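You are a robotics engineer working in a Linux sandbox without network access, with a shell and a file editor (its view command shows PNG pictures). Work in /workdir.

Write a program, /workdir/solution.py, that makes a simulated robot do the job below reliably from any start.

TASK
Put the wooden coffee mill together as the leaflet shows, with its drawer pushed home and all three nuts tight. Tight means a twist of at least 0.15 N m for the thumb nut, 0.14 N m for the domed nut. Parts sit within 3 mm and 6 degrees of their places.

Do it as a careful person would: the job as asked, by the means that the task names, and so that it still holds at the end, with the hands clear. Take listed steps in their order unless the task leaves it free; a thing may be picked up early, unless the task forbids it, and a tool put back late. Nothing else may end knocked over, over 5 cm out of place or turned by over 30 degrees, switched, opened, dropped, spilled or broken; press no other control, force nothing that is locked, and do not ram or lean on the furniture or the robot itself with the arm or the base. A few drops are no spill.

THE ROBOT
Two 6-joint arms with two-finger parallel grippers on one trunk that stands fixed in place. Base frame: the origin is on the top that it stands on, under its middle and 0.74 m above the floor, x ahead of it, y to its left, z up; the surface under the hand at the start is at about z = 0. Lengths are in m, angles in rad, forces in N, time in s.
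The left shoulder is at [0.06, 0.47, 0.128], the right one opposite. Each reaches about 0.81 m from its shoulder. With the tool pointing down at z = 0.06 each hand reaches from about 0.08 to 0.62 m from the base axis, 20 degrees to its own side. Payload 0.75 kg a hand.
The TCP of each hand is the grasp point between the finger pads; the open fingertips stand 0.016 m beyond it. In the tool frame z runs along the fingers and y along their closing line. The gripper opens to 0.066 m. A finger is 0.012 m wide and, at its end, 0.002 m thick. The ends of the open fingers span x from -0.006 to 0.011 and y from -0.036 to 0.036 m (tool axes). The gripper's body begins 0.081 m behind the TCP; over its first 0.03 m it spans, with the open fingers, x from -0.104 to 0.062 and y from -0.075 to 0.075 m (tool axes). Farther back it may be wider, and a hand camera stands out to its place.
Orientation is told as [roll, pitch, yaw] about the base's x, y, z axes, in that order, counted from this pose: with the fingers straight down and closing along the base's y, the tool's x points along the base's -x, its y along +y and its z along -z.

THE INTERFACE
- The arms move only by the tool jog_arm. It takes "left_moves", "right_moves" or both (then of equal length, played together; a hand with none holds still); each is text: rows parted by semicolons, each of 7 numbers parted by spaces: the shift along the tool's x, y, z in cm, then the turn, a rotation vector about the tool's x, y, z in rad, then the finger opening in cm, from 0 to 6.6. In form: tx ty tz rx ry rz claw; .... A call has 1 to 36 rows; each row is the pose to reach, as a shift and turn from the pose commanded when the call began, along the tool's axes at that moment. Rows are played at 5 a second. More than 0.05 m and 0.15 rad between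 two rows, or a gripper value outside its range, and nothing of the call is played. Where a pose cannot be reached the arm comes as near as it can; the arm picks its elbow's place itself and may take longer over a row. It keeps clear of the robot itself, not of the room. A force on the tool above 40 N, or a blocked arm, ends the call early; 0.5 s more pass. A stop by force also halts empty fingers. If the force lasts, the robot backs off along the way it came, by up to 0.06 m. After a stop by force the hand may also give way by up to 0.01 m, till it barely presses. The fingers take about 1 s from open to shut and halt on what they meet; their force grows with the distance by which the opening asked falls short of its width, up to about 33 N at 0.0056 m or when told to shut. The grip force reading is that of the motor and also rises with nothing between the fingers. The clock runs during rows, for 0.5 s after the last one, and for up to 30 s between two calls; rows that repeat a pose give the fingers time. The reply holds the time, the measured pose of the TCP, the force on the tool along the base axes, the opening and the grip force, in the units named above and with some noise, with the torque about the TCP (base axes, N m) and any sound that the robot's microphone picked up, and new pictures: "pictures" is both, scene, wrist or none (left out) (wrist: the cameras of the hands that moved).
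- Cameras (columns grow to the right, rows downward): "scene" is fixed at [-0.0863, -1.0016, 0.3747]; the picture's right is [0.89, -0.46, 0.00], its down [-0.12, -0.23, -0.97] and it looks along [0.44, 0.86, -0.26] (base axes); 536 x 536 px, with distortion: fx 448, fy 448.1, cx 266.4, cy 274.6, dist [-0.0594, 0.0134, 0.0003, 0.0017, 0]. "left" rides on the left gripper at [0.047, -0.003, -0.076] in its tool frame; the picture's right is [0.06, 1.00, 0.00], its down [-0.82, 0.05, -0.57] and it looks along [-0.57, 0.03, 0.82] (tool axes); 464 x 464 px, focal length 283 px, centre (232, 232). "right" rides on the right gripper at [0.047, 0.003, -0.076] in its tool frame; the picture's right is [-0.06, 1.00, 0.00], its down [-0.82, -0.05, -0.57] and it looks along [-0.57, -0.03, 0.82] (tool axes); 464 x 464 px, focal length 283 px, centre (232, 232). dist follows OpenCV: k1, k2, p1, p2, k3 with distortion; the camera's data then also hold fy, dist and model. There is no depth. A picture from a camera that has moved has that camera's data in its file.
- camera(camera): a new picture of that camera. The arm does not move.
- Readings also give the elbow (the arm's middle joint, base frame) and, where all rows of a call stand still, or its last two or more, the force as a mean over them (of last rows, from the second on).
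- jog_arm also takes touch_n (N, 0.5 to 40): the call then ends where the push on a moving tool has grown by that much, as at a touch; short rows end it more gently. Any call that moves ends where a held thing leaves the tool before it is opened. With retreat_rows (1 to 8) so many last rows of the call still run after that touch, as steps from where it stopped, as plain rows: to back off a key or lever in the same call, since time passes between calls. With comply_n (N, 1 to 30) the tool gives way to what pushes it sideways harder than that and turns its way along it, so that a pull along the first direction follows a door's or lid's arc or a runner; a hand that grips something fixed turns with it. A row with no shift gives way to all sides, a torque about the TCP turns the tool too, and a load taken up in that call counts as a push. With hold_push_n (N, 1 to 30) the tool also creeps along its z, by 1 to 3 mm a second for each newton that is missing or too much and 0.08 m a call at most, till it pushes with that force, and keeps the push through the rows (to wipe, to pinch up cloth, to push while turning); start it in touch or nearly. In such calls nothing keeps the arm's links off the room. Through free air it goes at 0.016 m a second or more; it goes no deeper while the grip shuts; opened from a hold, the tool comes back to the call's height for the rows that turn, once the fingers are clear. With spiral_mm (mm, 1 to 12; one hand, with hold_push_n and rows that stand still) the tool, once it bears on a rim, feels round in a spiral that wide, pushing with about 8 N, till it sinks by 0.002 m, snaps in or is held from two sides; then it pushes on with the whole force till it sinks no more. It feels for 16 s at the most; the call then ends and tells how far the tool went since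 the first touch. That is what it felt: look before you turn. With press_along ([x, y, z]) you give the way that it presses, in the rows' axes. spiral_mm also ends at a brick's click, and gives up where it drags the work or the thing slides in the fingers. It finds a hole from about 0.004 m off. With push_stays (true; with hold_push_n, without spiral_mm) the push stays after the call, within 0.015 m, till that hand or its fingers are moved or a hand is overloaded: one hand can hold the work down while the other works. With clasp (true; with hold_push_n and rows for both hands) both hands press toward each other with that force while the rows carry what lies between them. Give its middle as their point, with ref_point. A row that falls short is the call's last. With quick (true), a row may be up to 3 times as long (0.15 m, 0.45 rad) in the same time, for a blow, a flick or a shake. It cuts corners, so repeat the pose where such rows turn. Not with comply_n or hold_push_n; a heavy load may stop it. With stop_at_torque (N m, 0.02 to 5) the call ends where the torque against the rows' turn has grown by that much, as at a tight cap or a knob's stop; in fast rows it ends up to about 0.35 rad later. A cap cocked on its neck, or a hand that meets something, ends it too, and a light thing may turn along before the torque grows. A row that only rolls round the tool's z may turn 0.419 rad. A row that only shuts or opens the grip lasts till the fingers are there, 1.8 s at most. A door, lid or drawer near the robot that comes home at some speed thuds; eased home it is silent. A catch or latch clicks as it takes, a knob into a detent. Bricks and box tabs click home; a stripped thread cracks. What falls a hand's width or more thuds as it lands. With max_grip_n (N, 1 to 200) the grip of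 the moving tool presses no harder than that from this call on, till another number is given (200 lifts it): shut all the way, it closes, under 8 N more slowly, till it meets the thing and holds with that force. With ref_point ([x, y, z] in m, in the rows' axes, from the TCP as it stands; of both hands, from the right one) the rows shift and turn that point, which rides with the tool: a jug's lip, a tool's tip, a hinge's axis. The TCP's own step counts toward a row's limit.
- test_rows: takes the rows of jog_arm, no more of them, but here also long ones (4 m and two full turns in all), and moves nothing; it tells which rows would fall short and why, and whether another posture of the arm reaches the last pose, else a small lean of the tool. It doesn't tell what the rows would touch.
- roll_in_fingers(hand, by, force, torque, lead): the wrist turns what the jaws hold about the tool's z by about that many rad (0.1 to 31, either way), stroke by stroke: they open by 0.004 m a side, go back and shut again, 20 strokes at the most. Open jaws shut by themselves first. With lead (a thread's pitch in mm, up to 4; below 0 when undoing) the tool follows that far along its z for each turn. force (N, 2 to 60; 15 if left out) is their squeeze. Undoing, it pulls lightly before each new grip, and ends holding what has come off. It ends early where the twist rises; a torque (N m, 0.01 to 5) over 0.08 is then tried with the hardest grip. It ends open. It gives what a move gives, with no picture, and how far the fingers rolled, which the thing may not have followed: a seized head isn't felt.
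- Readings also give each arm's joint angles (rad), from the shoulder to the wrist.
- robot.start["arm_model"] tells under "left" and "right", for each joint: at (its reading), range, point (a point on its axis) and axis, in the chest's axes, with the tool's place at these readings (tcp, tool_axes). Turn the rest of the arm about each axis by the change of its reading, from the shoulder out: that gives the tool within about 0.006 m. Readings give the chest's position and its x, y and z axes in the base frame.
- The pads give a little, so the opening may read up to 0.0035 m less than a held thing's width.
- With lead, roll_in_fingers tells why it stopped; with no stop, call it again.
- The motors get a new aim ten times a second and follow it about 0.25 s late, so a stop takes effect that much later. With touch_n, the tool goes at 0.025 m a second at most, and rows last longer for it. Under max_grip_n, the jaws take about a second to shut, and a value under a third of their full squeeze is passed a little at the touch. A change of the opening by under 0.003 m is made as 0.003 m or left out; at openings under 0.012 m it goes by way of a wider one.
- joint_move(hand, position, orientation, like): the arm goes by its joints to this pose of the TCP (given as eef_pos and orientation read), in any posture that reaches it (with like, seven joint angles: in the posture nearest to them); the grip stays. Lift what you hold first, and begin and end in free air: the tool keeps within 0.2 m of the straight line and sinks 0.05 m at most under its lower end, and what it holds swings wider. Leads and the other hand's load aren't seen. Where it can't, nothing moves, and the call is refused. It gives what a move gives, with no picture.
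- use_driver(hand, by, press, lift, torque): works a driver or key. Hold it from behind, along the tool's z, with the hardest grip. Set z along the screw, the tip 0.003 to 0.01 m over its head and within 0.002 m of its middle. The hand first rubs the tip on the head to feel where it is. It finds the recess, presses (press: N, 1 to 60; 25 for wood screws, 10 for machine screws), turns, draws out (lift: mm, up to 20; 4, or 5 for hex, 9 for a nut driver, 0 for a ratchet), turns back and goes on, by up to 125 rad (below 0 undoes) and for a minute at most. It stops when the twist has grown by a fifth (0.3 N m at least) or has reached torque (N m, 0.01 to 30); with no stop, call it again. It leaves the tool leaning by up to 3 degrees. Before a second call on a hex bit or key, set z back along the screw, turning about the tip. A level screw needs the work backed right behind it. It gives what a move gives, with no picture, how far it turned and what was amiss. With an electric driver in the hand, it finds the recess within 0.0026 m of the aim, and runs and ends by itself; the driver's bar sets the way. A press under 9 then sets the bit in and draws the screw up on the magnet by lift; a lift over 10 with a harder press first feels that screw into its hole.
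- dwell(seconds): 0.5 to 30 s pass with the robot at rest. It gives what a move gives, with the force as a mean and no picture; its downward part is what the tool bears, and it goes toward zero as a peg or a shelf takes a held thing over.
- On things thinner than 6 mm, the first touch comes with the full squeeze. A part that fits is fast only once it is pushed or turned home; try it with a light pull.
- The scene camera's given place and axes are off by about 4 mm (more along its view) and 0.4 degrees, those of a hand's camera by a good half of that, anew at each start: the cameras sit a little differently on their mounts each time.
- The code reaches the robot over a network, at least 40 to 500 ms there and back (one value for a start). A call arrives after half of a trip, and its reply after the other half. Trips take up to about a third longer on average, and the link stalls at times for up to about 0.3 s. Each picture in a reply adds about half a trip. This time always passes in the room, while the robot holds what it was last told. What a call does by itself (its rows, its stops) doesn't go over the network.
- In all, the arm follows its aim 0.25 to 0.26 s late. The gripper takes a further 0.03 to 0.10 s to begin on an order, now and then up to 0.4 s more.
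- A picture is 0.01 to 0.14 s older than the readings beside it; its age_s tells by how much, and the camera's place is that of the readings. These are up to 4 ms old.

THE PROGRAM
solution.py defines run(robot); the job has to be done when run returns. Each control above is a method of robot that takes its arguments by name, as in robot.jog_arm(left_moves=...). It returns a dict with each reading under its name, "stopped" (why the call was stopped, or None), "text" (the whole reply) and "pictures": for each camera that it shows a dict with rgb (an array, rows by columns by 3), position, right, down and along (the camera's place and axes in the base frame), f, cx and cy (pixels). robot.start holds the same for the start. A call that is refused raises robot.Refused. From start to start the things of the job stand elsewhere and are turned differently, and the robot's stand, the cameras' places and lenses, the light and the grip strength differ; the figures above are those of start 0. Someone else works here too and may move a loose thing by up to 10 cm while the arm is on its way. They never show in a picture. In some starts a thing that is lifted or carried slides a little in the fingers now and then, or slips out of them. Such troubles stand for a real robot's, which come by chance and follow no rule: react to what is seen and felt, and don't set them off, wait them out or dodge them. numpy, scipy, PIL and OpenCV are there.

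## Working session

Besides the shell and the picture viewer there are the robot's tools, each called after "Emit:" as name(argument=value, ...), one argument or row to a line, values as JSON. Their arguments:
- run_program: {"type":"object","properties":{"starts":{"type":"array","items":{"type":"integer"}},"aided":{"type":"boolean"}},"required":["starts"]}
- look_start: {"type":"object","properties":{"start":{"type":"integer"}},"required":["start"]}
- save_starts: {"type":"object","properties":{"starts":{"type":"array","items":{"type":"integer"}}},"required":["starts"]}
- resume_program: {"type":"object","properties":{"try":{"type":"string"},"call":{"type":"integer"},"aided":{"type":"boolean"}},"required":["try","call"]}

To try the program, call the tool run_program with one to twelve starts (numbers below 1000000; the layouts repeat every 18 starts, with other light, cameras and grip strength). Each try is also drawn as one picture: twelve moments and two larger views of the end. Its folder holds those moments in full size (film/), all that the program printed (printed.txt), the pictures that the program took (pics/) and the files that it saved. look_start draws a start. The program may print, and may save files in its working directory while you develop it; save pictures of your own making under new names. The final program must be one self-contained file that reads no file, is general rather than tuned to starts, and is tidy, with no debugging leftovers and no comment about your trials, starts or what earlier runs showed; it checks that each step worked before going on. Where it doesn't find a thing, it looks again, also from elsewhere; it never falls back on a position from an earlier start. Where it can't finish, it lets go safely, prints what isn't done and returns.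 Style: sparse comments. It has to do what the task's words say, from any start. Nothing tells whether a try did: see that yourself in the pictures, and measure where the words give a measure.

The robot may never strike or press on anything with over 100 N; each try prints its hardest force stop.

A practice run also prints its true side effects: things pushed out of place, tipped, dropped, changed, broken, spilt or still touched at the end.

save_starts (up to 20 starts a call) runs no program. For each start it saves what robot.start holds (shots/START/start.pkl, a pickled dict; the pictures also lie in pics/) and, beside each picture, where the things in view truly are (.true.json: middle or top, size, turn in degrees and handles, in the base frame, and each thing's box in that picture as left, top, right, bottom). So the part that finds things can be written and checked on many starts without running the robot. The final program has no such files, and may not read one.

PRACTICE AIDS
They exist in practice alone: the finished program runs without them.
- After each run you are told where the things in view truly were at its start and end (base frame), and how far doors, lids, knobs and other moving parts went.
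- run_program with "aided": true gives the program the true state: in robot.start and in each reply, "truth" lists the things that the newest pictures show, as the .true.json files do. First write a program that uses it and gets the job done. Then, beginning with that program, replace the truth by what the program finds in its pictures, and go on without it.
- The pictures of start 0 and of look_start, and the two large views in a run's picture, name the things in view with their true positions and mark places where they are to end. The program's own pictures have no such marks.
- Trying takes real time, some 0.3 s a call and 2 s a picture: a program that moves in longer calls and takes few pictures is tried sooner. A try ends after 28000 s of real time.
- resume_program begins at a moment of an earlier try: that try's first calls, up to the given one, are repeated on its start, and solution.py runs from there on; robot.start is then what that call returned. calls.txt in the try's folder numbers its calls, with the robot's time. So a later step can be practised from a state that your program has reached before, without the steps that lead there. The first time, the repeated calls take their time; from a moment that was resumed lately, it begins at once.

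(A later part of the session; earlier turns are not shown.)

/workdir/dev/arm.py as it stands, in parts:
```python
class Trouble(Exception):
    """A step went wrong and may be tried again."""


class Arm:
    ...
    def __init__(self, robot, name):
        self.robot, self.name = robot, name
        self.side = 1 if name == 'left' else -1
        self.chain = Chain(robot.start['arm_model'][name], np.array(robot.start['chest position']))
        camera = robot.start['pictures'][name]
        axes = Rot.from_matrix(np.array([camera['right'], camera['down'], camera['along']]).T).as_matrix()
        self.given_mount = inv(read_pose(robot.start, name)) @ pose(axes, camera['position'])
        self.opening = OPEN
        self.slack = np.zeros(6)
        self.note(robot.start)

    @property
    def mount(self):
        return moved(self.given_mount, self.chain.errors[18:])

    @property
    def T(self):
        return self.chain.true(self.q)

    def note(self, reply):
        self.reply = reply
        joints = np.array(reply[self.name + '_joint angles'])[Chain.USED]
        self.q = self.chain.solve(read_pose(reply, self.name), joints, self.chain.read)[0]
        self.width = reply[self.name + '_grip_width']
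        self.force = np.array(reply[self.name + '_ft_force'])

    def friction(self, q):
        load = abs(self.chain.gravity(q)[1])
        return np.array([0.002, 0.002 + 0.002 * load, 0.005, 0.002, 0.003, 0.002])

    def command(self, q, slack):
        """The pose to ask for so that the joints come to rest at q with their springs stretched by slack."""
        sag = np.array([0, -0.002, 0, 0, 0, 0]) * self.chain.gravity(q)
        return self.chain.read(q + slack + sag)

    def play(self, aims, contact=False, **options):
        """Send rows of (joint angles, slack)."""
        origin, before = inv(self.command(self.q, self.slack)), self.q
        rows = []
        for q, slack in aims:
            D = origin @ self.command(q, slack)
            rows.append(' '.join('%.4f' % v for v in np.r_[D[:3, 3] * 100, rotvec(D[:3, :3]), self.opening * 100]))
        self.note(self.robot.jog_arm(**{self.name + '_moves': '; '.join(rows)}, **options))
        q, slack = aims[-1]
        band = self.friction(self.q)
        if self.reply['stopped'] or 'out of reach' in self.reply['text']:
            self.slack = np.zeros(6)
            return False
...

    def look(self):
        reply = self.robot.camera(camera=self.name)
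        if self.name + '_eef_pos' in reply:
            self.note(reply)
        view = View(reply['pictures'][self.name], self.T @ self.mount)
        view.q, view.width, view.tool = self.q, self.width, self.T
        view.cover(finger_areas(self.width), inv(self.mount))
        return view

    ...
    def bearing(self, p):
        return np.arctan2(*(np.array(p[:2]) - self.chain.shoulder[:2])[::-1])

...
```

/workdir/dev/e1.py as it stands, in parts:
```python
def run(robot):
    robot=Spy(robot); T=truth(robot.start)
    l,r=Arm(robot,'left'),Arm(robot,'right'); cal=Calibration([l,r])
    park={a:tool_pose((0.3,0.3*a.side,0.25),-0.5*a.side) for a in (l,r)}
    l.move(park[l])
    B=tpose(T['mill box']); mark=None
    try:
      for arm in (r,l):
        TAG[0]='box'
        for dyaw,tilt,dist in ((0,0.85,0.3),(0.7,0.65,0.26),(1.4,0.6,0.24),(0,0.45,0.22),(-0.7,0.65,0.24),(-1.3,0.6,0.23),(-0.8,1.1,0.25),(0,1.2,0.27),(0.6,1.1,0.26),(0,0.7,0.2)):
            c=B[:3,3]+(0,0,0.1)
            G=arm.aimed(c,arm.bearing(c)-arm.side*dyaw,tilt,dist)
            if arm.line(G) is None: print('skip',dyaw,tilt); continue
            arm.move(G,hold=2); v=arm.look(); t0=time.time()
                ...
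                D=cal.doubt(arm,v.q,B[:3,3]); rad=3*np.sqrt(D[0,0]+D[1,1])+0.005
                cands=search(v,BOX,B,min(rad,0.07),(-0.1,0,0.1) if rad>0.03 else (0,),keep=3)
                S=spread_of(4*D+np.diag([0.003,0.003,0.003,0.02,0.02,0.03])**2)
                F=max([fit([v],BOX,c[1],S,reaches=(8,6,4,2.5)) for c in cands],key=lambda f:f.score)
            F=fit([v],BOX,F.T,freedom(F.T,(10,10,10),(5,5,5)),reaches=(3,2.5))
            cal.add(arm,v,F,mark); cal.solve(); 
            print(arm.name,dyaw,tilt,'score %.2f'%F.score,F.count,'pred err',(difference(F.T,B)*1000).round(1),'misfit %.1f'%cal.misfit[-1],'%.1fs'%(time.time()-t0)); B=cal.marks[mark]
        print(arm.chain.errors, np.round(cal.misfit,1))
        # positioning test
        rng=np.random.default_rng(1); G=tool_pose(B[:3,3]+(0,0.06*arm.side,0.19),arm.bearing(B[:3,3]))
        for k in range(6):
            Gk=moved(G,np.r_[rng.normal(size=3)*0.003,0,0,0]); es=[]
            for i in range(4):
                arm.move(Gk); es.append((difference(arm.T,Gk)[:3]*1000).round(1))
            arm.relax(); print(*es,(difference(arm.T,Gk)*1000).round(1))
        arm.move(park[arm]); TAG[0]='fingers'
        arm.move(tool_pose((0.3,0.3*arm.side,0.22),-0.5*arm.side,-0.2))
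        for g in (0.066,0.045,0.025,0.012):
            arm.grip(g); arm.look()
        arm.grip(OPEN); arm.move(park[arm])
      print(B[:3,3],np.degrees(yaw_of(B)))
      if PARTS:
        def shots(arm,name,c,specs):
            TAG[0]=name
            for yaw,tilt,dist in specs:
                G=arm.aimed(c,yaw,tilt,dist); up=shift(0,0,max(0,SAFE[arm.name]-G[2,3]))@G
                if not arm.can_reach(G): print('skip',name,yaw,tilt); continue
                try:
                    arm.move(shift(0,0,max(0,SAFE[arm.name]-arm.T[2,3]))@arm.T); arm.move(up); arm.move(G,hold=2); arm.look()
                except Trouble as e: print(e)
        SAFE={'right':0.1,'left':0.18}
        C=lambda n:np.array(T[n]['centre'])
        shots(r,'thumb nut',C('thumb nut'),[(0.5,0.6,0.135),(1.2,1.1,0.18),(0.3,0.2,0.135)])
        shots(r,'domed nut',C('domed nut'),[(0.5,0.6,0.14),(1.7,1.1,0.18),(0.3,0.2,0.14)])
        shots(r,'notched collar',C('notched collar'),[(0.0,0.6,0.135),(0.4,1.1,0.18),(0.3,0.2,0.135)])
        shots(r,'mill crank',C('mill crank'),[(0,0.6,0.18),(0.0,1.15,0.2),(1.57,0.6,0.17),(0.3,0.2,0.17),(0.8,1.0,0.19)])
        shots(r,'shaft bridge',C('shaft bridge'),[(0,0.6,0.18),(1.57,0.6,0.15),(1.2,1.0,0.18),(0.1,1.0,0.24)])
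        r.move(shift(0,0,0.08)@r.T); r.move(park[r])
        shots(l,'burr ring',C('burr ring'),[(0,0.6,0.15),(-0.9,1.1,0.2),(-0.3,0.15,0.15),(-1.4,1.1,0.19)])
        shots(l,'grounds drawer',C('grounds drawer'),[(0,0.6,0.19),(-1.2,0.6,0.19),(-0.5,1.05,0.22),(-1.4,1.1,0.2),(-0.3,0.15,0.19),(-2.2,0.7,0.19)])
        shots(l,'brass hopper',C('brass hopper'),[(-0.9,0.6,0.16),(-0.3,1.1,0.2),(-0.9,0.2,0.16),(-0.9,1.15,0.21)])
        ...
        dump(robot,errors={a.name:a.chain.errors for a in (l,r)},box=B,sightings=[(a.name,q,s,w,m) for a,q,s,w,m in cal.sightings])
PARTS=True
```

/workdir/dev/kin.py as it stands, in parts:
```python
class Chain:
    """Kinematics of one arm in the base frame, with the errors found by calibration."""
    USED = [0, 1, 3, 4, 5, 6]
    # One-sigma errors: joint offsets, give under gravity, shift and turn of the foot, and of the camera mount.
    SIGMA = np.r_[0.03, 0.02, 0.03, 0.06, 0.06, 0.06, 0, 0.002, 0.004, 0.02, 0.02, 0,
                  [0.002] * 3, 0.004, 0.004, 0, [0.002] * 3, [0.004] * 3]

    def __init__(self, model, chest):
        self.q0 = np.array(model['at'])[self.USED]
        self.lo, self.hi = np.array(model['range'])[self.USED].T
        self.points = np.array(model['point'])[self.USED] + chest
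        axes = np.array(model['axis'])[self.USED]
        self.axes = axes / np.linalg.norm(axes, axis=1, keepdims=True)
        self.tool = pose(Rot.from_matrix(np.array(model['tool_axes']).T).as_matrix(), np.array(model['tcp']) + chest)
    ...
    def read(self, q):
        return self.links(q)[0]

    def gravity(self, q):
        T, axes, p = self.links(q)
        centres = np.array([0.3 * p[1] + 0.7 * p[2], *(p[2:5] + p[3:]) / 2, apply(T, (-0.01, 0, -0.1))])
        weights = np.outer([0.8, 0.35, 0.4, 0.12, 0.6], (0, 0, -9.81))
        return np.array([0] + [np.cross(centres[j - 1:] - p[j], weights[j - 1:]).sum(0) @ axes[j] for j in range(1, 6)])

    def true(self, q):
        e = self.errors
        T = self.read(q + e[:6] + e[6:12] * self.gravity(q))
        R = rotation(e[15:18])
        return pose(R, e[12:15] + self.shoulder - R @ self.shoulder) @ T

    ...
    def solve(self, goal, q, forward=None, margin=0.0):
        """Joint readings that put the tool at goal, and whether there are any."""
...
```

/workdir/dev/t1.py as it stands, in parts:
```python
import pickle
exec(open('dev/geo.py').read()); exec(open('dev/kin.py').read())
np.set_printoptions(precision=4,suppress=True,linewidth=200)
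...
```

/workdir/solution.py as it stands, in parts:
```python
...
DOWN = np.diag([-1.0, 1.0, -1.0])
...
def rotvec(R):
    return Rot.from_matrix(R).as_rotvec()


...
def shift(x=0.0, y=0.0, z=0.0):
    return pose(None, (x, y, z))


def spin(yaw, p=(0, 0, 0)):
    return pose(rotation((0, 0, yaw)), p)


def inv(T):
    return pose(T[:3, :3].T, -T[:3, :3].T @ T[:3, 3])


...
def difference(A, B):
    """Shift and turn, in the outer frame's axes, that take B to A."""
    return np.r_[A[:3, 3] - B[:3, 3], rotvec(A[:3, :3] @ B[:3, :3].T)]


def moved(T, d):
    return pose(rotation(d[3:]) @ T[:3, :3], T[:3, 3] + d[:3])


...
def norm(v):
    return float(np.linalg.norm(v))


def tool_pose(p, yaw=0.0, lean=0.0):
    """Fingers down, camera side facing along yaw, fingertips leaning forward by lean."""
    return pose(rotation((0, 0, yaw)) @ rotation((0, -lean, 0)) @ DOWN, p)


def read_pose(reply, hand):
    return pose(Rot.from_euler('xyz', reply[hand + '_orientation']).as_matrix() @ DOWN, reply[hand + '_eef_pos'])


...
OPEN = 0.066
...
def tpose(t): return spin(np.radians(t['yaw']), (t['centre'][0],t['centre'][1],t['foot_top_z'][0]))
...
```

View /workdir/v/a.png

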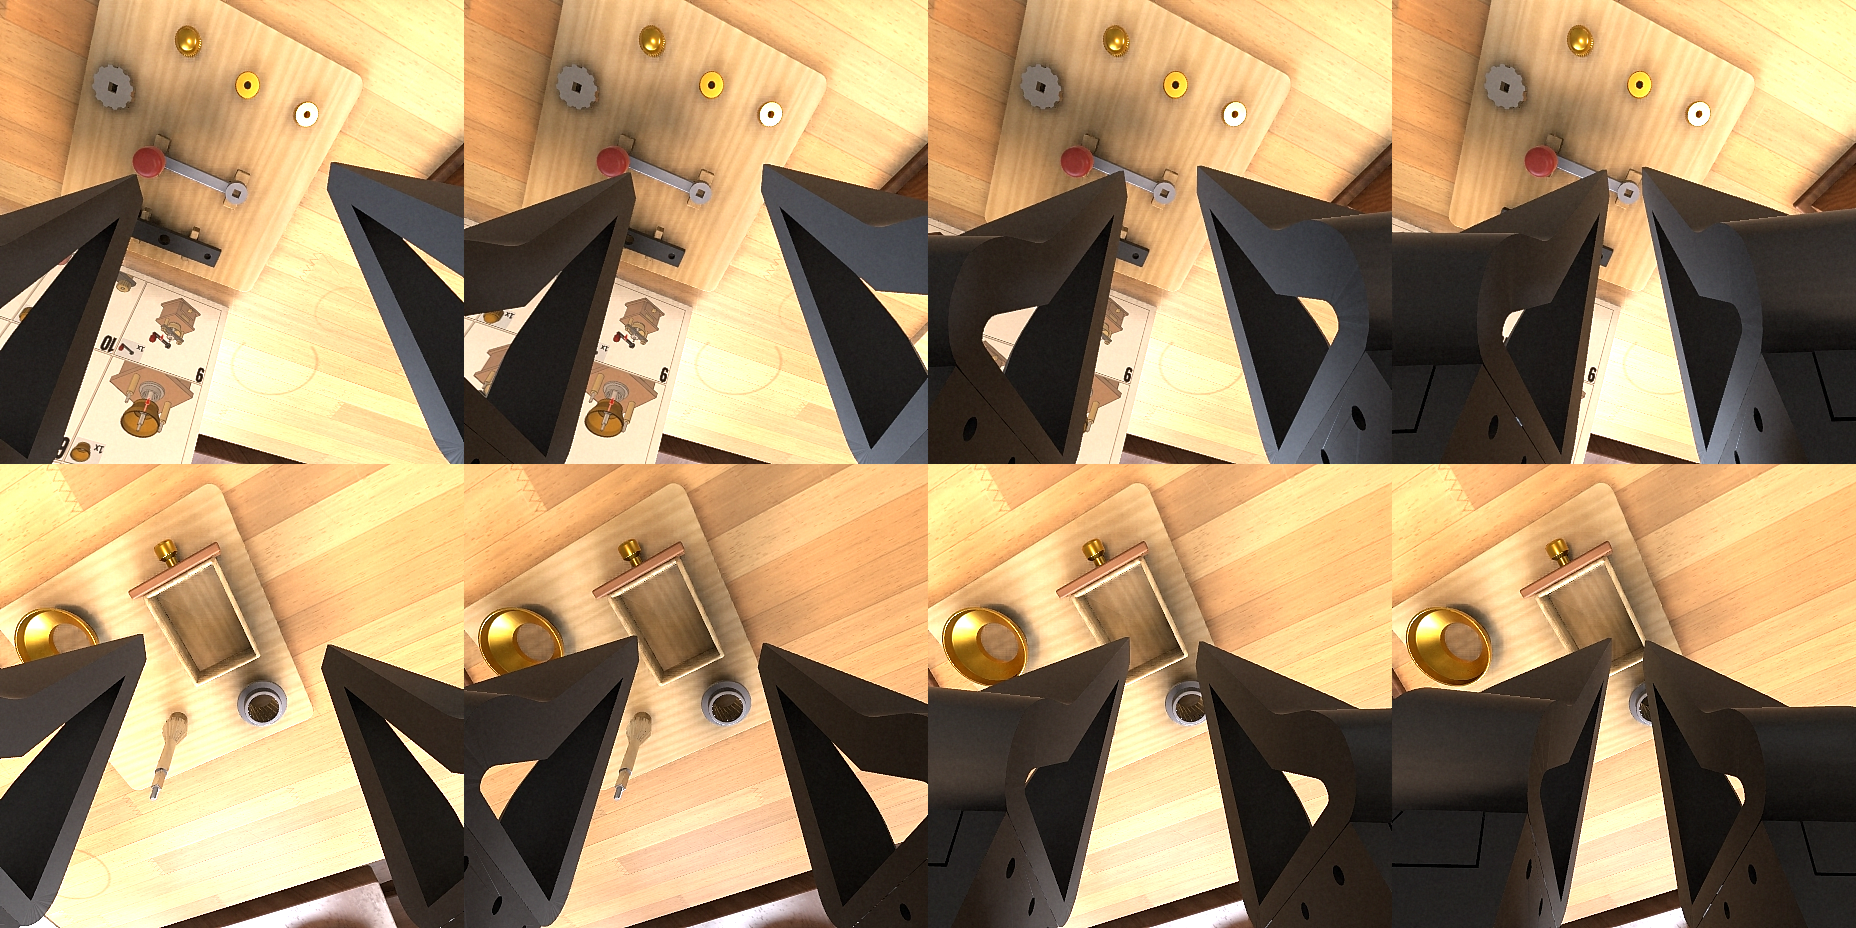

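```bash
cd /workdir; export OMP_NUM_THREADS=1; cp dev/arm.py dev/arm_v1.py; python3 - <<'E'
s=open('dev/arm.py').read()
a=s.index("        self.opening = OPEN"); b=s.index("    def look(self):")
new='''        self.opening = OPEN
        self.note(robot.start)
        self.heading = np.zeros(6)
        self.aim = self.q + self.lag(self.q, self.heading)

    @property
    def mount(self):
        return moved(self.given_mount, self.chain.errors[18:])

    @property
    def T(self):
        return self.chain.true(self.q)

    def note(self, reply):
        self.reply = reply
        joints = np.array(reply[self.name + '_joint angles'])[Chain.USED]
        self.q = self.chain.solve(read_pose(reply, self.name), joints, self.chain.read)[0]
        self.width = reply[self.name + '_grip_width']

    def lag(self, q, heading):
        """How far the command has to lie beyond q for joints that arrive with this heading."""
        load = self.chain.gravity(q)
        return heading * (FRICTION + LOAD_FRICTION * np.abs(load)) - SAG * load

    def play(self, aims, **options):
        """Send joint aims as rows; tells whether all were played."""
        origin = inv(self.chain.read(self.aim))
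        steps = [origin @ self.chain.read(aim) for aim in aims]
        rows = [' '.join('%.4f' % v for v in np.r_[D[:3, 3] * 100, rotvec(D[:3, :3]), self.opening * 100]) for D in steps]
        self.note(self.robot.jog_arm(**{self.name + '_moves': '; '.join(rows)}, **options))
        if self.reply['stopped'] or 'out of reach' in self.reply['text']:
            self.forget()
            return False
        self.aim = aims[-1]
        return True

    def forget(self):
        self.heading = np.zeros(6)
        self.aim = self.q + self.lag(self.q, self.heading)

    def line(self, goal, step=0.03, start=None):
        """Joint angles along the straight line to goal, or None where the arm can't follow it."""
        q = self.q if start is None else start
        T = self.chain.true(q)
        d = difference(goal, T)
        n = int(np.ceil(max(norm(d[:3]) / step, norm(d[3:]) / min(0.11, 8 * step), 1e-6)))
        path = [q]
        for k in range(1, n + 1):
            q, ok = self.chain.solve(moved(T, d * k / n), q, margin=0.03)
            if not ok:
                return None
            path.append(q)
        return path

    def follow(self, path, learn=1.0, hold=1, **options):
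        """Go along joint angles. In free air, learn takes up that share of what is missed at the end."""
        aims, travel = [], np.zeros(6)
        for a, b in zip(path, path[1:]):
            self.heading = np.clip(self.heading + (b - a) / 0.001, -1, 1)
            travel = np.where((b - a) * travel >= 0, travel, 0) + b - a
            aims.append(b + self.lag(b, self.heading))
        aims += aims[-1:] * hold
        while aims:
            count = 36 if len(aims) <= 36 else 30
            if not self.play(aims[:count], **options):
                return False
            aims = aims[count:]
        self.aim = self.aim + learn * (np.abs(travel) > 0.004) * (self.q - path[-1])
        return True

    def move(self, goal, step=0.03, **options):
        path = self.line(goal, step)
        if path is None:
            raise Trouble('the %s hand cannot reach there' % self.name)
        if not self.follow(path, **options):
            raise Trouble('the %s hand was stopped: %s' % (self.name, self.reply['stopped'] or 'out of reach'))

    def grip(self, opening, **options):
        self.opening = opening
        self.play([self.aim] * 2, **options)

'''
s=s[:a]+new+s[b:]
s=s.replace('''

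class Trouble''','''FRICTION = np.array([0.002, 0.002, 0.005, 0.002, 0.003, 0.002])
LOAD_FRICTION = np.array([0, 0.002, 0, 0, 0, 0])
SAG = np.array([0, 0.002, 0, 0, 0, 0])


class Trouble''',1)
open('dev/arm.py','w').write(s)
k=open('dev/kin.py').read()
k=k.replace("[0.002] * 3, 0.004, 0.004, 0, [0.002] * 3","0.008, 0.008, 0.005, 0.006, 0.006, 0, [0.002] * 3")
open('dev/kin.py','w').write(k)
e=open('dev/e1.py').read()
a=e.index("        # positioning test"); b=e.index("        arm.move(park[arm]); TAG[0]='fingers'")
e=e[:a]+e[b:]
e=e.replace("PARTS=True","PARTS=False").replace("B=tpose(T['mill box']); mark=None","B=spin(0,(0.245,-0.04,0)); mark=None; LAGS=[]")
e=e.replace("        arm.grip(OPEN); arm.move(park[arm])\n",'''        arm.grip(OPEN); arm.move(park[arm])
        G=arm.chain.read(arm.q); arm.note(robot.joint_move(hand=arm.name,position=list(G[:3,3]),orientation=list(Rot.from_matrix(G[:3,:3]@DOWN).as_euler('xyz'))))
        arm.aim=arm.chain.solve(G,arm.q,arm.chain.read)[0]; rng=np.random.default_rng(2)
        for k in range(12):
            p=[(0.25,0.03*arm.side,0.22),(0.28,0.3*arm.side,0.19 if arm is l else 0.1),(0.36,0.25*arm.side,0.2)][k//4]+rng.uniform(-1,1,3)*(0.04,0.03,0.01)
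            G=tool_pose(p,arm.bearing(p)+rng.normal()*0.3,rng.uniform(0,0.5))
            if arm.line(G) is None: continue
            if k%4==0: arm.move(shift(0,0,0.22-arm.T[2,3])@arm.T,learn=0); arm.move(shift(0,0,0.22-G[2,3])@G,learn=0)
            arm.move(G,learn=0); q=arm.q
            for i in range(2):
                dq=rng.choice([-1,1],6)*np.array([0.02,0.02,0.03,0.03,0.03,0.03])
                arm.follow([arm.q,q-dq,q-dq,q],learn=0); LAGS.append((arm.name,arm.q,arm.aim-arm.q,np.sign(dq),arm.chain.gravity(arm.q)))
        arm.move(park[arm])
''').replace("box=B,","box=B,lags=LAGS,")
open('dev/e3.py','w').write(e)
E
head -8 dev/arm.py; cat dev/{geo,vis,parts0,kin,arm,dbg,e3}.py > solution.py
```

```text
class Trouble(Exception):
    """A step went wrong and may be tried again."""


class Arm:
    """One hand: moves in true coordinates, makes up for joint friction and takes pictures."""

    def __init__(self, robot, name):
```

Emit:
run_program(
  starts=[2,6,8,10,3,0],
  aided=true,
)

```text
start 2: the program crashed; ended at 0 s after 0 calls; force stops 0; side effects: none; picture: runs/007_start2/film.png
truly, at the start (base frame, m): mill box middle [0.267, 0.027, 0.077], turned -93.0 degrees; grounds drawer middle [0.275, 0.358, 0.031], turned -97.0 degrees; burr ring middle [0.392, 0.359, 0.027], turned -97.0 degrees; burr shaft middle [0.365, 0.261, 0.075], turned -97.0 degrees; brass hopper middle [0.23, 0.228, 0.027], turned -97.0 degrees; shaft bridge middle [0.417, -0.299, 0.026], turned -87.0 degrees; notched collar middle [0.302, -0.395, 0.015], turned -87.0 degrees; mill crank middle [0.339, -0.296, 0.04], turned -87.0 degrees; domed nut middle [0.239, -0.348, 0.02], turned -87.0 degrees; thumb nut middle [0.243, -0.228, 0.016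], turned -87.0 degrees; thumb nut middle [0.246, -0.288, 0.016], turned -87.0 degrees; mill fittings board middle [0.327, -0.304, 0.011], turned -87.0 degrees; box mill leaflet middle [0.617, -0.387, 0.133], turned -88.0 degrees; mill parts board middle [0.308, 0.288, 0.012], turned -97.0 degrees
truly, at the end (base frame, m): mill box middle [0.267, 0.027, 0.077], turned -93.0 degrees; grounds drawer middle [0.275, 0.358, 0.031], turned -97.0 degrees; burr ring middle [0.392, 0.359, 0.027], turned -97.0 degrees; burr shaft middle [0.365, 0.261, 0.075], turned -97.0 degrees; brass hopper middle [0.23, 0.228, 0.027], turned -97.0 degrees; shaft bridge middle [0.417, -0.299, 0.026], turned -87.0 degrees; notched collar middle [0.302, -0.395, 0.015], turned -87.0 degrees; mill crank middle [0.339, -0.296, 0.04], turned -87.0 degrees; domed nut middle [0.239, -0.348, 0.02], turned -87.0 degrees; thumb nut middle [0.243, -0.228, 0.016], turned -87.0 degrees; thumb nut middle [0.246, -0.288, 0.016], turned -87.0 degrees; mill fittings board middle [0.327, -0.304, 0.011], turned -87.0 degrees; box mill leaflet middle [0.617, -0.387, 0.133], turned -88.0 degrees; mill parts board middle [0.308, 0.288, 0.012], turned -97.0 degrees
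Traceback (most recent call last):
  File "solution.py", line 635, in run
    l,r=Arm(robot,'left'),Arm(robot,'right'); cal=Calibration([l,r])
        ~~~^^^^^^^^^^^^^^
  File "solution.py", line 442, in __init__
    self.aim = self.q + self.lag(self.q, self.heading)
                        ~~~~~~~~^^^^^^^^^^^^^^^^^^^^^^
  File "solution.py", line 461, in lag
    return heading * (FRICTION + LOAD_FRICTION * np.abs(load)) - SAG * load
                      ^^^^^^^^
NameError: name 'FRICTION' is not defined

start 6: the program crashed; ended at 0 s after 0 calls; force stops 0; side effects: none; picture: runs/007_start6/film.png
truly, at the start (base frame, m): mill box middle [0.256, -0.089, 0.077], turned -55.0 degrees; grounds drawer middle [0.276, 0.276, 0.031], turned -92.0 degrees; burr ring middle [0.392, 0.288, 0.027], turned -92.0 degrees; burr shaft middle [0.375, 0.188, 0.075], turned -92.0 degrees; brass hopper middle [0.243, 0.142, 0.027], turned -92.0 degrees; shaft bridge middle [0.417, -0.319, 0.026], turned -86.0 degrees; notched collar middle [0.303, -0.417, 0.015], turned -86.0 degrees; mill crank middle [0.338, -0.318, 0.04], turned -86.0 degrees; domed nut middle [0.24, -0.371, 0.02], turned -86.0 degrees; thumb nut middle [0.242, -0.25, 0.016], turned -86.0 degrees; thumb nut middle [0.246, -0.31, 0.016], turned -86.0 degrees; mill fittings board middle [0.327, -0.325, 0.011], turned -86.0 degrees; box mill leaflet middle [0.626, -0.394, 0.133], turned -85.0 degrees; mill parts board middle [0.315, 0.21, 0.012], turned -92.0 degrees
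truly, at the end (base frame, m): mill box middle [0.256, -0.089, 0.077], turned -55.0 degrees; grounds drawer middle [0.276, 0.276, 0.031], turned -92.0 degrees; burr ring middle [0.392, 0.288, 0.027], turned -92.0 degrees; burr shaft middle [0.375, 0.188, 0.075], turned -92.0 degrees; brass hopper middle [0.243, 0.142, 0.027], turned -92.0 degrees; shaft bridge middle [0.417, -0.319, 0.026], turned -86.0 degrees; notched collar middle [0.303, -0.417, 0.015], turned -86.0 degrees; mill crank middle [0.338, -0.318, 0.04], turned -86.0 degrees; domed nut middle [0.24, -0.371, 0.02], turned -86.0 degrees; thumb nut middle [0.242, -0.25, 0.016], turned -86.0 degrees; thumb nut middle [0.246, -0.31, 0.016], turned -86.0 degrees; mill fittings board middle [0.327, -0.325, 0.011], turned -86.0 degrees; box mill leaflet middle [0.626, -0.394, 0.133], turned -85.0 degrees; mill parts board middle [0.315, 0.21, 0.012], turned -92.0 degrees
Traceback (most recent call last):
  File "solution.py", line 635, in run
    l,r=Arm(robot,'left'),Arm(robot,'right'); cal=Calibration([l,r])
        ~~~^^^^^^^^^^^^^^
  File "solution.py", line 442, in __init__
    self.aim = self.q + self.lag(self.q, self.heading)
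                        ~~~~~~~~^^^^^^^^^^^^^^^^^^^^^^
  File "solution.py", line 461, in lag
    return heading * (FRICTION + LOAD_FRICTION * np.abs(load)) - SAG * load
                      ^^^^^^^^
NameError: name 'FRICTION' is not defined

start 8: the program crashed; ended at 0 s after 0 calls; force stops 0; side effects: none; picture: runs/007_start8/film.png
truly, at the start (base frame, m): mill box middle [0.268, -0.11, 0.077], turned -74.0 degrees; grounds drawer middle [0.29, 0.278, 0.031], turned -109.0 degrees; burr ring middle [0.405, 0.255, 0.027], turned -109.0 degrees; burr shaft middle [0.358, 0.165, 0.075], turned -109.0 degrees; brass hopper middle [0.219, 0.16, 0.027], turned -109.0 degrees; shaft bridge middle [0.415, -0.368, 0.026], turned -93.0 degrees; notched collar middle [0.291, -0.453, 0.015], turned -93.0 degrees; mill crank middle [0.338, -0.358, 0.04], turned -93.0 degrees; domed nut middle [0.234, -0.4, 0.02], turned -93.0 degrees; thumb nut middle [0.249, -0.281, 0.016], turned -93.0 degrees; thumb nut middle [0.246, -0.341, 0.016], turned -93.0 degrees; mill fittings board middle [0.325, -0.364, 0.011], turned -93.0 degrees; box mill leaflet middle [0.582, -0.412, 0.133], turned -92.0 degrees; mill parts board middle [0.308, 0.204, 0.012], turned -109.0 degrees
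truly, at the end (base frame, m): mill box middle [0.268, -0.11, 0.077], turned -74.0 degrees; grounds drawer middle [0.29, 0.278, 0.031], turned -109.0 degrees; burr ring middle [0.405, 0.255, 0.027], turned -109.0 degrees; burr shaft middle [0.358, 0.165, 0.075], turned -109.0 degrees; brass hopper middle [0.219, 0.16, 0.027], turned -109.0 degrees; shaft bridge middle [0.415, -0.368, 0.026], turned -93.0 degrees; notched collar middle [0.291, -0.453, 0.015], turned -93.0 degrees; mill crank middle [0.338, -0.358, 0.04], turned -93.0 degrees; domed nut middle [0.234, -0.4, 0.02], turned -93.0 degrees; thumb nut middle [0.249, -0.281, 0.016], turned -93.0 degrees; thumb nut middle [0.246, -0.341, 0.016], turned -93.0 degrees; mill fittings board middle [0.325, -0.364, 0.011], turned -93.0 degrees; box mill leaflet middle [0.582, -0.412, 0.133], turned -92.0 degrees; mill parts board middle [0.308, 0.204, 0.012], turned -109.0 degrees
Traceback (most recent call last):
  File "solution.py", line 635, in run
    l,r=Arm(robot,'left'),Arm(robot,'right'); cal=Calibration([l,r])
        ~~~^^^^^^^^^^^^^^
  File "solution.py", line 442, in __init__
    self.aim = self.q + self.lag(self.q, self.heading)
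                        ~~~~~~~~^^^^^^^^^^^^^^^^^^^^^^
  File "solution.py", line 461, in lag
    return heading * (FRICTION + LOAD_FRICTION * np.abs(load)) - SAG * load
                      ^^^^^^^^
NameError: name 'FRICTION' is not defined

start 10: the program crashed; ended at 0 s after 0 calls; force stops 0; side effects: none; picture: runs/007_start10/film.png
truly, at the start (base frame, m): mill box middle [0.265, -0.102, 0.077], turned -121.0 degrees; grounds drawer middle [0.282, 0.316, 0.031], turned -107.0 degrees; burr ring middle [0.397, 0.297, 0.027], turned -107.0 degrees; burr shaft middle [0.354, 0.205, 0.075], turned -107.0 degrees; brass hopper middle [0.215, 0.195, 0.027], turned -107.0 degrees; shaft bridge middle [0.418, -0.357, 0.026], turned -91.0 degrees; notched collar middle [0.296, -0.445, 0.015], turned -91.0 degrees; mill crank middle [0.34, -0.349, 0.04], turned -91.0 degrees; domed nut middle [0.237, -0.394, 0.02], turned -91.0 degrees; thumb nut middle [0.249, -0.274, 0.016], turned -91.0 degrees; thumb nut middle [0.248, -0.334, 0.016], turned -91.0 degrees; mill fittings board middle [0.328, -0.355, 0.011], turned -91.0 degrees; box mill leaflet middle [0.614, -0.397, 0.133], turned -86.0 degrees; mill parts board middle [0.303, 0.242, 0.012], turned -107.0 degrees
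truly, at the end (base frame, m): mill box middle [0.265, -0.102, 0.077], turned -121.0 degrees; grounds drawer middle [0.282, 0.316, 0.031], turned -107.0 degrees; burr ring middle [0.397, 0.297, 0.027], turned -107.0 degrees; burr shaft middle [0.354, 0.205, 0.075], turned -107.0 degrees; brass hopper middle [0.215, 0.195, 0.027], turned -107.0 degrees; shaft bridge middle [0.418, -0.357, 0.026], turned -91.0 degrees; notched collar middle [0.296, -0.445, 0.015], turned -91.0 degrees; mill crank middle [0.34, -0.349, 0.04], turned -91.0 degrees; domed nut middle [0.237, -0.394, 0.02], turned -91.0 degrees; thumb nut middle [0.249, -0.274, 0.016], turned -91.0 degrees; thumb nut middle [0.248, -0.334, 0.016], turned -91.0 degrees; mill fittings board middle [0.328, -0.355, 0.011], turned -91.0 degrees; box mill leaflet middle [0.614, -0.397, 0.133], turned -86.0 degrees; mill parts board middle [0.303, 0.242, 0.012], turned -107.0 degrees
Traceback (most recent call last):
  File "solution.py", line 635, in run
    l,r=Arm(robot,'left'),Arm(robot,'right'); cal=Calibration([l,r])
        ~~~^^^^^^^^^^^^^^
  File "solution.py", line 442, in __init__
    self.aim = self.q + self.lag(self.q, self.heading)
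                        ~~~~~~~~^^^^^^^^^^^^^^^^^^^^^^
  File "solution.py", line 461, in lag
    return heading * (FRICTION + LOAD_FRICTION * np.abs(load)) - SAG * load
                      ^^^^^^^^
NameError: name 'FRICTION' is not defined

start 3: the program crashed; ended at 0 s after 0 calls; force stops 0; side effects: none; picture: runs/007_start3/film.png
truly, at the start (base frame, m): mill box middle [0.233, -0.046, 0.077], turned -118.0 degrees; grounds drawer middle [0.274, 0.339, 0.031], turned -88.0 degrees; burr ring middle [0.389, 0.358, 0.027], turned -88.0 degrees; burr shaft middle [0.378, 0.258, 0.075], turned -88.0 degrees; brass hopper middle [0.25, 0.203, 0.027], turned -88.0 degrees; shaft bridge middle [0.415, -0.28, 0.026], turned -90.0 degrees; notched collar middle [0.295, -0.37, 0.015], turned -90.0 degrees; mill crank middle [0.337, -0.274, 0.04], turned -90.0 degrees; domed nut middle [0.235, -0.32, 0.02], turned -90.0 degrees; thumb nut middle [0.245, -0.2, 0.016], turned -90.0 degrees; thumb nut middle [0.245, -0.26, 0.016], turned -90.0 degrees; mill fittings board middle [0.325, -0.28, 0.011], turned -90.0 degrees; mill parts board middle [0.317, 0.275, 0.012], turned -88.0 degrees; box mill leaflet middle [0.601, -0.395, 0.133], turned -90.0 degrees
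truly, at the end (base frame, m): mill box middle [0.233, -0.046, 0.077], turned -118.0 degrees; grounds drawer middle [0.274, 0.339, 0.031], turned -88.0 degrees; burr ring middle [0.389, 0.358, 0.027], turned -88.0 degrees; burr shaft middle [0.378, 0.258, 0.075], turned -88.0 degrees; brass hopper middle [0.25, 0.203, 0.027], turned -88.0 degrees; shaft bridge middle [0.415, -0.28, 0.026], turned -90.0 degrees; notched collar middle [0.295, -0.37, 0.015], turned -90.0 degrees; mill crank middle [0.337, -0.274, 0.04], turned -90.0 degrees; domed nut middle [0.235, -0.32, 0.02], turned -90.0 degrees; thumb nut middle [0.245, -0.2, 0.016], turned -90.0 degrees; thumb nut middle [0.245, -0.26, 0.016], turned -90.0 degrees; mill fittings board middle [0.325, -0.28, 0.011], turned -90.0 degrees; mill parts board middle [0.317, 0.275, 0.012], turned -88.0 degrees; box mill leaflet middle [0.601, -0.395, 0.133], turned -90.0 degrees
Traceback (most recent call last):
  File "solution.py", line 635, in run
    l,r=Arm(robot,'left'),Arm(robot,'right'); cal=Calibration([l,r])
        ~~~^^^^^^^^^^^^^^
  File "solution.py", line 442, in __init__
    self.aim = self.q + self.lag(self.q, self.heading)
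                        ~~~~~~~~^^^^^^^^^^^^^^^^^^^^^^
  File "solution.py", line 461, in lag
    return heading * (FRICTION + LOAD_FRICTION * np.abs(load)) - SAG * load
                      ^^^^^^^^
NameError: name 'FRICTION' is not defined

start 0: the program crashed; ended at 0 s after 0 calls; force stops 0; side effects: none; picture: runs/007_start0/film.png
truly, at the start (base frame, m): mill box middle [0.219, -0.058, 0.077], turned -106.0 degrees; grounds drawer middle [0.283, 0.267, 0.031], turned -92.0 degrees; burr ring middle [0.399, 0.277, 0.027], turned -92.0 degrees; burr shaft middle [0.38, 0.178, 0.075], turned -92.0 degrees; shaft bridge middle [0.415, -0.33, 0.026], turned -90.0 degrees; notched collar middle [0.295, -0.42, 0.015], turned -90.0 degrees; mill crank middle [0.337, -0.324, 0.04], turned -90.0 degrees; domed nut middle [0.235, -0.37, 0.02], turned -90.0 degrees; thumb nut middle [0.245, -0.25, 0.016], turned -90.0 degrees; thumb nut middle [0.245, -0.31, 0.016], turned -90.0 degrees; mill fittings board middle [0.325, -0.33, 0.011], turned -90.0 degrees; box mill leaflet middle [0.622, -0.386, 0.133], turned -91.0 degrees; mill parts board middle [0.321, 0.201, 0.012], turned -92.0 degrees
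truly, at the end (base frame, m): mill box middle [0.219, -0.058, 0.077], turned -106.0 degrees; grounds drawer middle [0.283, 0.267, 0.031], turned -92.0 degrees; burr ring middle [0.399, 0.277, 0.027], turned -92.0 degrees; burr shaft middle [0.38, 0.178, 0.075], turned -92.0 degrees; shaft bridge middle [0.415, -0.33, 0.026], turned -90.0 degrees; notched collar middle [0.295, -0.42, 0.015], turned -90.0 degrees; mill crank middle [0.337, -0.324, 0.04], turned -90.0 degrees; domed nut middle [0.235, -0.37, 0.02], turned -90.0 degrees; thumb nut middle [0.245, -0.25, 0.016], turned -90.0 degrees; thumb nut middle [0.245, -0.31, 0.016], turned -90.0 degrees; mill fittings board middle [0.325, -0.33, 0.011], turned -90.0 degrees; box mill leaflet middle [0.622, -0.386, 0.133], turned -91.0 degrees; mill parts board middle [0.321, 0.201, 0.012], turned -92.0 degrees
Traceback (most recent call last):
  File "solution.py", line 635, in run
    l,r=Arm(robot,'left'),Arm(robot,'right'); cal=Calibration([l,r])
        ~~~^^^^^^^^^^^^^^
  File "solution.py", line 442, in __init__
    self.aim = self.q + self.lag(self.q, self.heading)
                        ~~~~~~~~^^^^^^^^^^^^^^^^^^^^^^
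  File "solution.py", line 461, in lag
    return heading * (FRICTION + LOAD_FRICTION * np.abs(load)) - SAG * load
                      ^^^^^^^^
NameError: name 'FRICTION' is not defined
```

```bash
cd /workdir; export OMP_NUM_THREADS=1; python3 - <<'E'
s=open('dev/arm.py').read()
s='''FRICTION = np.array([0.002, 0.002, 0.005, 0.002, 0.003, 0.002])
LOAD_FRICTION = np.array([0, 0.002, 0, 0, 0, 0])
SAG = np.array([0, 0.002, 0, 0, 0, 0])


'''+s
open('dev/arm.py','w').write(s)
d=open('dev/dbg.py').read()
d=d.replace("LOG=[];","import builtins\ndef print(*a,**k):\n    with open('out.txt','a') as f: builtins.print(*a,**k,file=f)\nLOG=[];")
open('dev/dbg.py','w').write(d)
E
cat > dev/check.py <<'E'
import symtable,builtins,sys
src=open('/workdir/solution.py').read(); top=symtable.symtable(src,'solution.py','exec')
known={s.get_name() for s in top.get_symbols() if s.is_assigned() or s.is_imported() or s.is_namespace()}|set(dir(builtins))
def walk(t):
    for s in t.get_symbols():
        if s.is_referenced() and s.is_global() and s.get_name() not in known: print('UNDEFINED',s.get_name(),'in',t.get_name())
    for c in t.get_children(): walk(c)
walk(top); exec(compile(src,'solution.py','exec'),{'__name__':'x'}); print('ok',src.count('\n'),'lines')
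E
cat > b <<'E'
#!/bin/bash
cd /workdir; for f in "$@"; do cat dev/$f.py; done > solution.py; python3 dev/check.py
E
chmod +x b; ./b geo vis parts0 kin arm dbg e3
```

```text
ok 711 lines
```

Emit:
run_program(
  starts=[2,6,10,0],
  aided=true,
)

```text
start 2: the program ran to its end; ended at 278 s after 153 calls; force stops 0; side effects: none; picture: runs/008_start2/film.png
truly, at the start (base frame, m): mill box middle [0.267, 0.027, 0.077], turned -93.0 degrees; grounds drawer middle [0.275, 0.358, 0.031], turned -97.0 degrees; burr ring middle [0.392, 0.359, 0.027], turned -97.0 degrees; burr shaft middle [0.365, 0.261, 0.075], turned -97.0 degrees; brass hopper middle [0.23, 0.228, 0.027], turned -97.0 degrees; shaft bridge middle [0.417, -0.299, 0.026], turned -87.0 degrees; notched collar middle [0.302, -0.395, 0.015], turned -87.0 degrees; mill crank middle [0.339, -0.296, 0.04], turned -87.0 degrees; domed nut middle [0.239, -0.348, 0.02], turned -87.0 degrees; thumb nut middle [0.243, -0.228, 0.016], turned -87.0 degrees; thumb nut middle [0.246, -0.288, 0.016], turned -87.0 degrees; mill fittings board middle [0.327, -0.304, 0.011], turned -87.0 degrees; box mill leaflet middle [0.617, -0.387, 0.133], turned -88.0 degrees; mill parts board middle [0.308, 0.288, 0.012], turned -97.0 degrees
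truly, at the end (base frame, m): mill box middle [0.267, 0.027, 0.077], turned -93.0 degrees; grounds drawer middle [0.275, 0.358, 0.031], turned -97.0 degrees; burr ring middle [0.392, 0.359, 0.027], turned -97.0 degrees; burr shaft middle [0.365, 0.261, 0.075], turned -97.0 degrees; brass hopper middle [0.23, 0.228, 0.027], turned -97.0 degrees; shaft bridge middle [0.417, -0.299, 0.026], turned -87.0 degrees; notched collar middle [0.302, -0.395, 0.015], turned -87.0 degrees; mill crank middle [0.339, -0.296, 0.04], turned -87.0 degrees; domed nut middle [0.239, -0.348, 0.02], turned -87.0 degrees; thumb nut middle [0.243, -0.228, 0.016], turned -87.0 degrees; thumb nut middle [0.246, -0.288, 0.016], turned -87.0 degrees; mill parts board middle [0.308, 0.288, 0.012], turned -97.0 degrees; mill fittings board middle [0.327, -0.304, 0.011], turned -87.0 degrees; box mill leaflet middle [0.617, -0.387, 0.133], turned -88.0 degrees

start 6: the program ran to its end; ended at 233 s after 147 calls; force stops 0; side effects: none; picture: runs/008_start6/film.png
truly, at the start (base frame, m): mill box middle [0.256, -0.089, 0.077], turned -55.0 degrees; grounds drawer middle [0.276, 0.276, 0.031], turned -92.0 degrees; burr ring middle [0.392, 0.288, 0.027], turned -92.0 degrees; burr shaft middle [0.375, 0.188, 0.075], turned -92.0 degrees; brass hopper middle [0.243, 0.142, 0.027], turned -92.0 degrees; shaft bridge middle [0.417, -0.319, 0.026], turned -86.0 degrees; notched collar middle [0.303, -0.417, 0.015], turned -86.0 degrees; mill crank middle [0.338, -0.318, 0.04], turned -86.0 degrees; domed nut middle [0.24, -0.371, 0.02], turned -86.0 degrees; thumb nut middle [0.242, -0.25, 0.016], turned -86.0 degrees; thumb nut middle [0.246, -0.31, 0.016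], turned -86.0 degrees; mill fittings board middle [0.327, -0.325, 0.011], turned -86.0 degrees; box mill leaflet middle [0.626, -0.394, 0.133], turned -85.0 degrees; mill parts board middle [0.315, 0.21, 0.012], turned -92.0 degrees
truly, at the end (base frame, m): mill box middle [0.256, -0.089, 0.077], turned -55.0 degrees; grounds drawer middle [0.276, 0.276, 0.031], turned -92.0 degrees; burr ring middle [0.392, 0.288, 0.027], turned -92.0 degrees; burr shaft middle [0.375, 0.188, 0.075], turned -92.0 degrees; brass hopper middle [0.243, 0.142, 0.027], turned -92.0 degrees; shaft bridge middle [0.417, -0.319, 0.026], turned -86.0 degrees; notched collar middle [0.303, -0.417, 0.015], turned -86.0 degrees; mill crank middle [0.338, -0.318, 0.04], turned -86.0 degrees; domed nut middle [0.24, -0.371, 0.02], turned -86.0 degrees; thumb nut middle [0.242, -0.25, 0.016], turned -86.0 degrees; thumb nut middle [0.246, -0.31, 0.016], turned -86.0 degrees; mill fittings board middle [0.327, -0.325, 0.011], turned -86.0 degrees; mill parts board middle [0.315, 0.21, 0.012], turned -92.0 degrees; box mill leaflet middle [0.626, -0.394, 0.133], turned -85.0 degrees

start 10: the program ran to its end; ended at 253 s after 145 calls; force stops 0; side effects: none; picture: runs/008_start10/film.png
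truly, at the start (base frame, m): mill box middle [0.265, -0.102, 0.077], turned -121.0 degrees; grounds drawer middle [0.282, 0.316, 0.031], turned -107.0 degrees; burr ring middle [0.397, 0.297, 0.027], turned -107.0 degrees; burr shaft middle [0.354, 0.205, 0.075], turned -107.0 degrees; brass hopper middle [0.215, 0.195, 0.027], turned -107.0 degrees; shaft bridge middle [0.418, -0.357, 0.026], turned -91.0 degrees; notched collar middle [0.296, -0.445, 0.015], turned -91.0 degrees; mill crank middle [0.34, -0.349, 0.04], turned -91.0 degrees; domed nut middle [0.237, -0.394, 0.02], turned -91.0 degrees; thumb nut middle [0.249, -0.274, 0.016], turned -91.0 degrees; thumb nut middle [0.248, -0.334, 0.016], turned -91.0 degrees; mill fittings board middle [0.328, -0.355, 0.011], turned -91.0 degrees; box mill leaflet middle [0.614, -0.397, 0.133], turned -86.0 degrees; mill parts board middle [0.303, 0.242, 0.012], turned -107.0 degrees
truly, at the end (base frame, m): mill box middle [0.265, -0.102, 0.077], turned -121.0 degrees; grounds drawer middle [0.282, 0.316, 0.031], turned -107.0 degrees; burr ring middle [0.397, 0.297, 0.027], turned -107.0 degrees; burr shaft middle [0.354, 0.205, 0.075], turned -107.0 degrees; brass hopper middle [0.215, 0.195, 0.027], turned -107.0 degrees; shaft bridge middle [0.418, -0.357, 0.026], turned -91.0 degrees; notched collar middle [0.296, -0.445, 0.015], turned -91.0 degrees; mill crank middle [0.34, -0.349, 0.04], turned -91.0 degrees; domed nut middle [0.237, -0.394, 0.02], turned -91.0 degrees; thumb nut middle [0.249, -0.274, 0.016], turned -91.0 degrees; thumb nut middle [0.248, -0.334, 0.016], turned -91.0 degrees; mill fittings board middle [0.328, -0.355, 0.011], turned -91.0 degrees; mill parts board middle [0.303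, 0.242, 0.012], turned -107.0 degrees; box mill leaflet middle [0.614, -0.397, 0.133], turned -86.0 degrees

start 0: the program ran to its end; ended at 250 s after 149 calls; force stops 0; side effects: none; picture: runs/008_start0/film.png
truly, at the start (base frame, m): mill box middle [0.219, -0.058, 0.077], turned -106.0 degrees; grounds drawer middle [0.283, 0.267, 0.031], turned -92.0 degrees; burr ring middle [0.399, 0.277, 0.027], turned -92.0 degrees; burr shaft middle [0.38, 0.178, 0.075], turned -92.0 degrees; shaft bridge middle [0.415, -0.33, 0.026], turned -90.0 degrees; notched collar middle [0.295, -0.42, 0.015], turned -90.0 degrees; mill crank middle [0.337, -0.324, 0.04], turned -90.0 degrees; domed nut middle [0.235, -0.37, 0.02], turned -90.0 degrees; thumb nut middle [0.245, -0.25, 0.016], turned -90.0 degrees; thumb nut middle [0.245, -0.31, 0.016], turned -90.0 degrees; mill fittings board middle [0.325, -0.33, 0.011], turned -90.0 degrees; box mill leaflet middle [0.622, -0.386, 0.133], turned -91.0 degrees; mill parts board middle [0.321, 0.201, 0.012], turned -92.0 degrees
truly, at the end (base frame, m): mill box middle [0.219, -0.058, 0.077], turned -106.0 degrees; grounds drawer middle [0.283, 0.267, 0.031], turned -92.0 degrees; burr ring middle [0.399, 0.277, 0.027], turned -92.0 degrees; burr shaft middle [0.38, 0.178, 0.075], turned -92.0 degrees; brass hopper middle [0.248, 0.133, 0.027], turned -92.0 degrees; shaft bridge middle [0.415, -0.33, 0.026], turned -90.0 degrees; notched collar middle [0.295, -0.42, 0.015], turned -90.0 degrees; mill crank middle [0.337, -0.324, 0.04], turned -90.0 degrees; domed nut middle [0.235, -0.37, 0.02], turned -90.0 degrees; thumb nut middle [0.245, -0.25, 0.016], turned -90.0 degrees;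 thumb nut middle [0.245, -0.31, 0.016], turned -90.0 degrees; mill fittings board middle [0.325, -0.33, 0.011], turned -90.0 degrees; mill parts board middle [0.321, 0.201, 0.012], turned -92.0 degrees; box mill leaflet middle [0.622, -0.386, 0.133], turned -91.0 degrees
```

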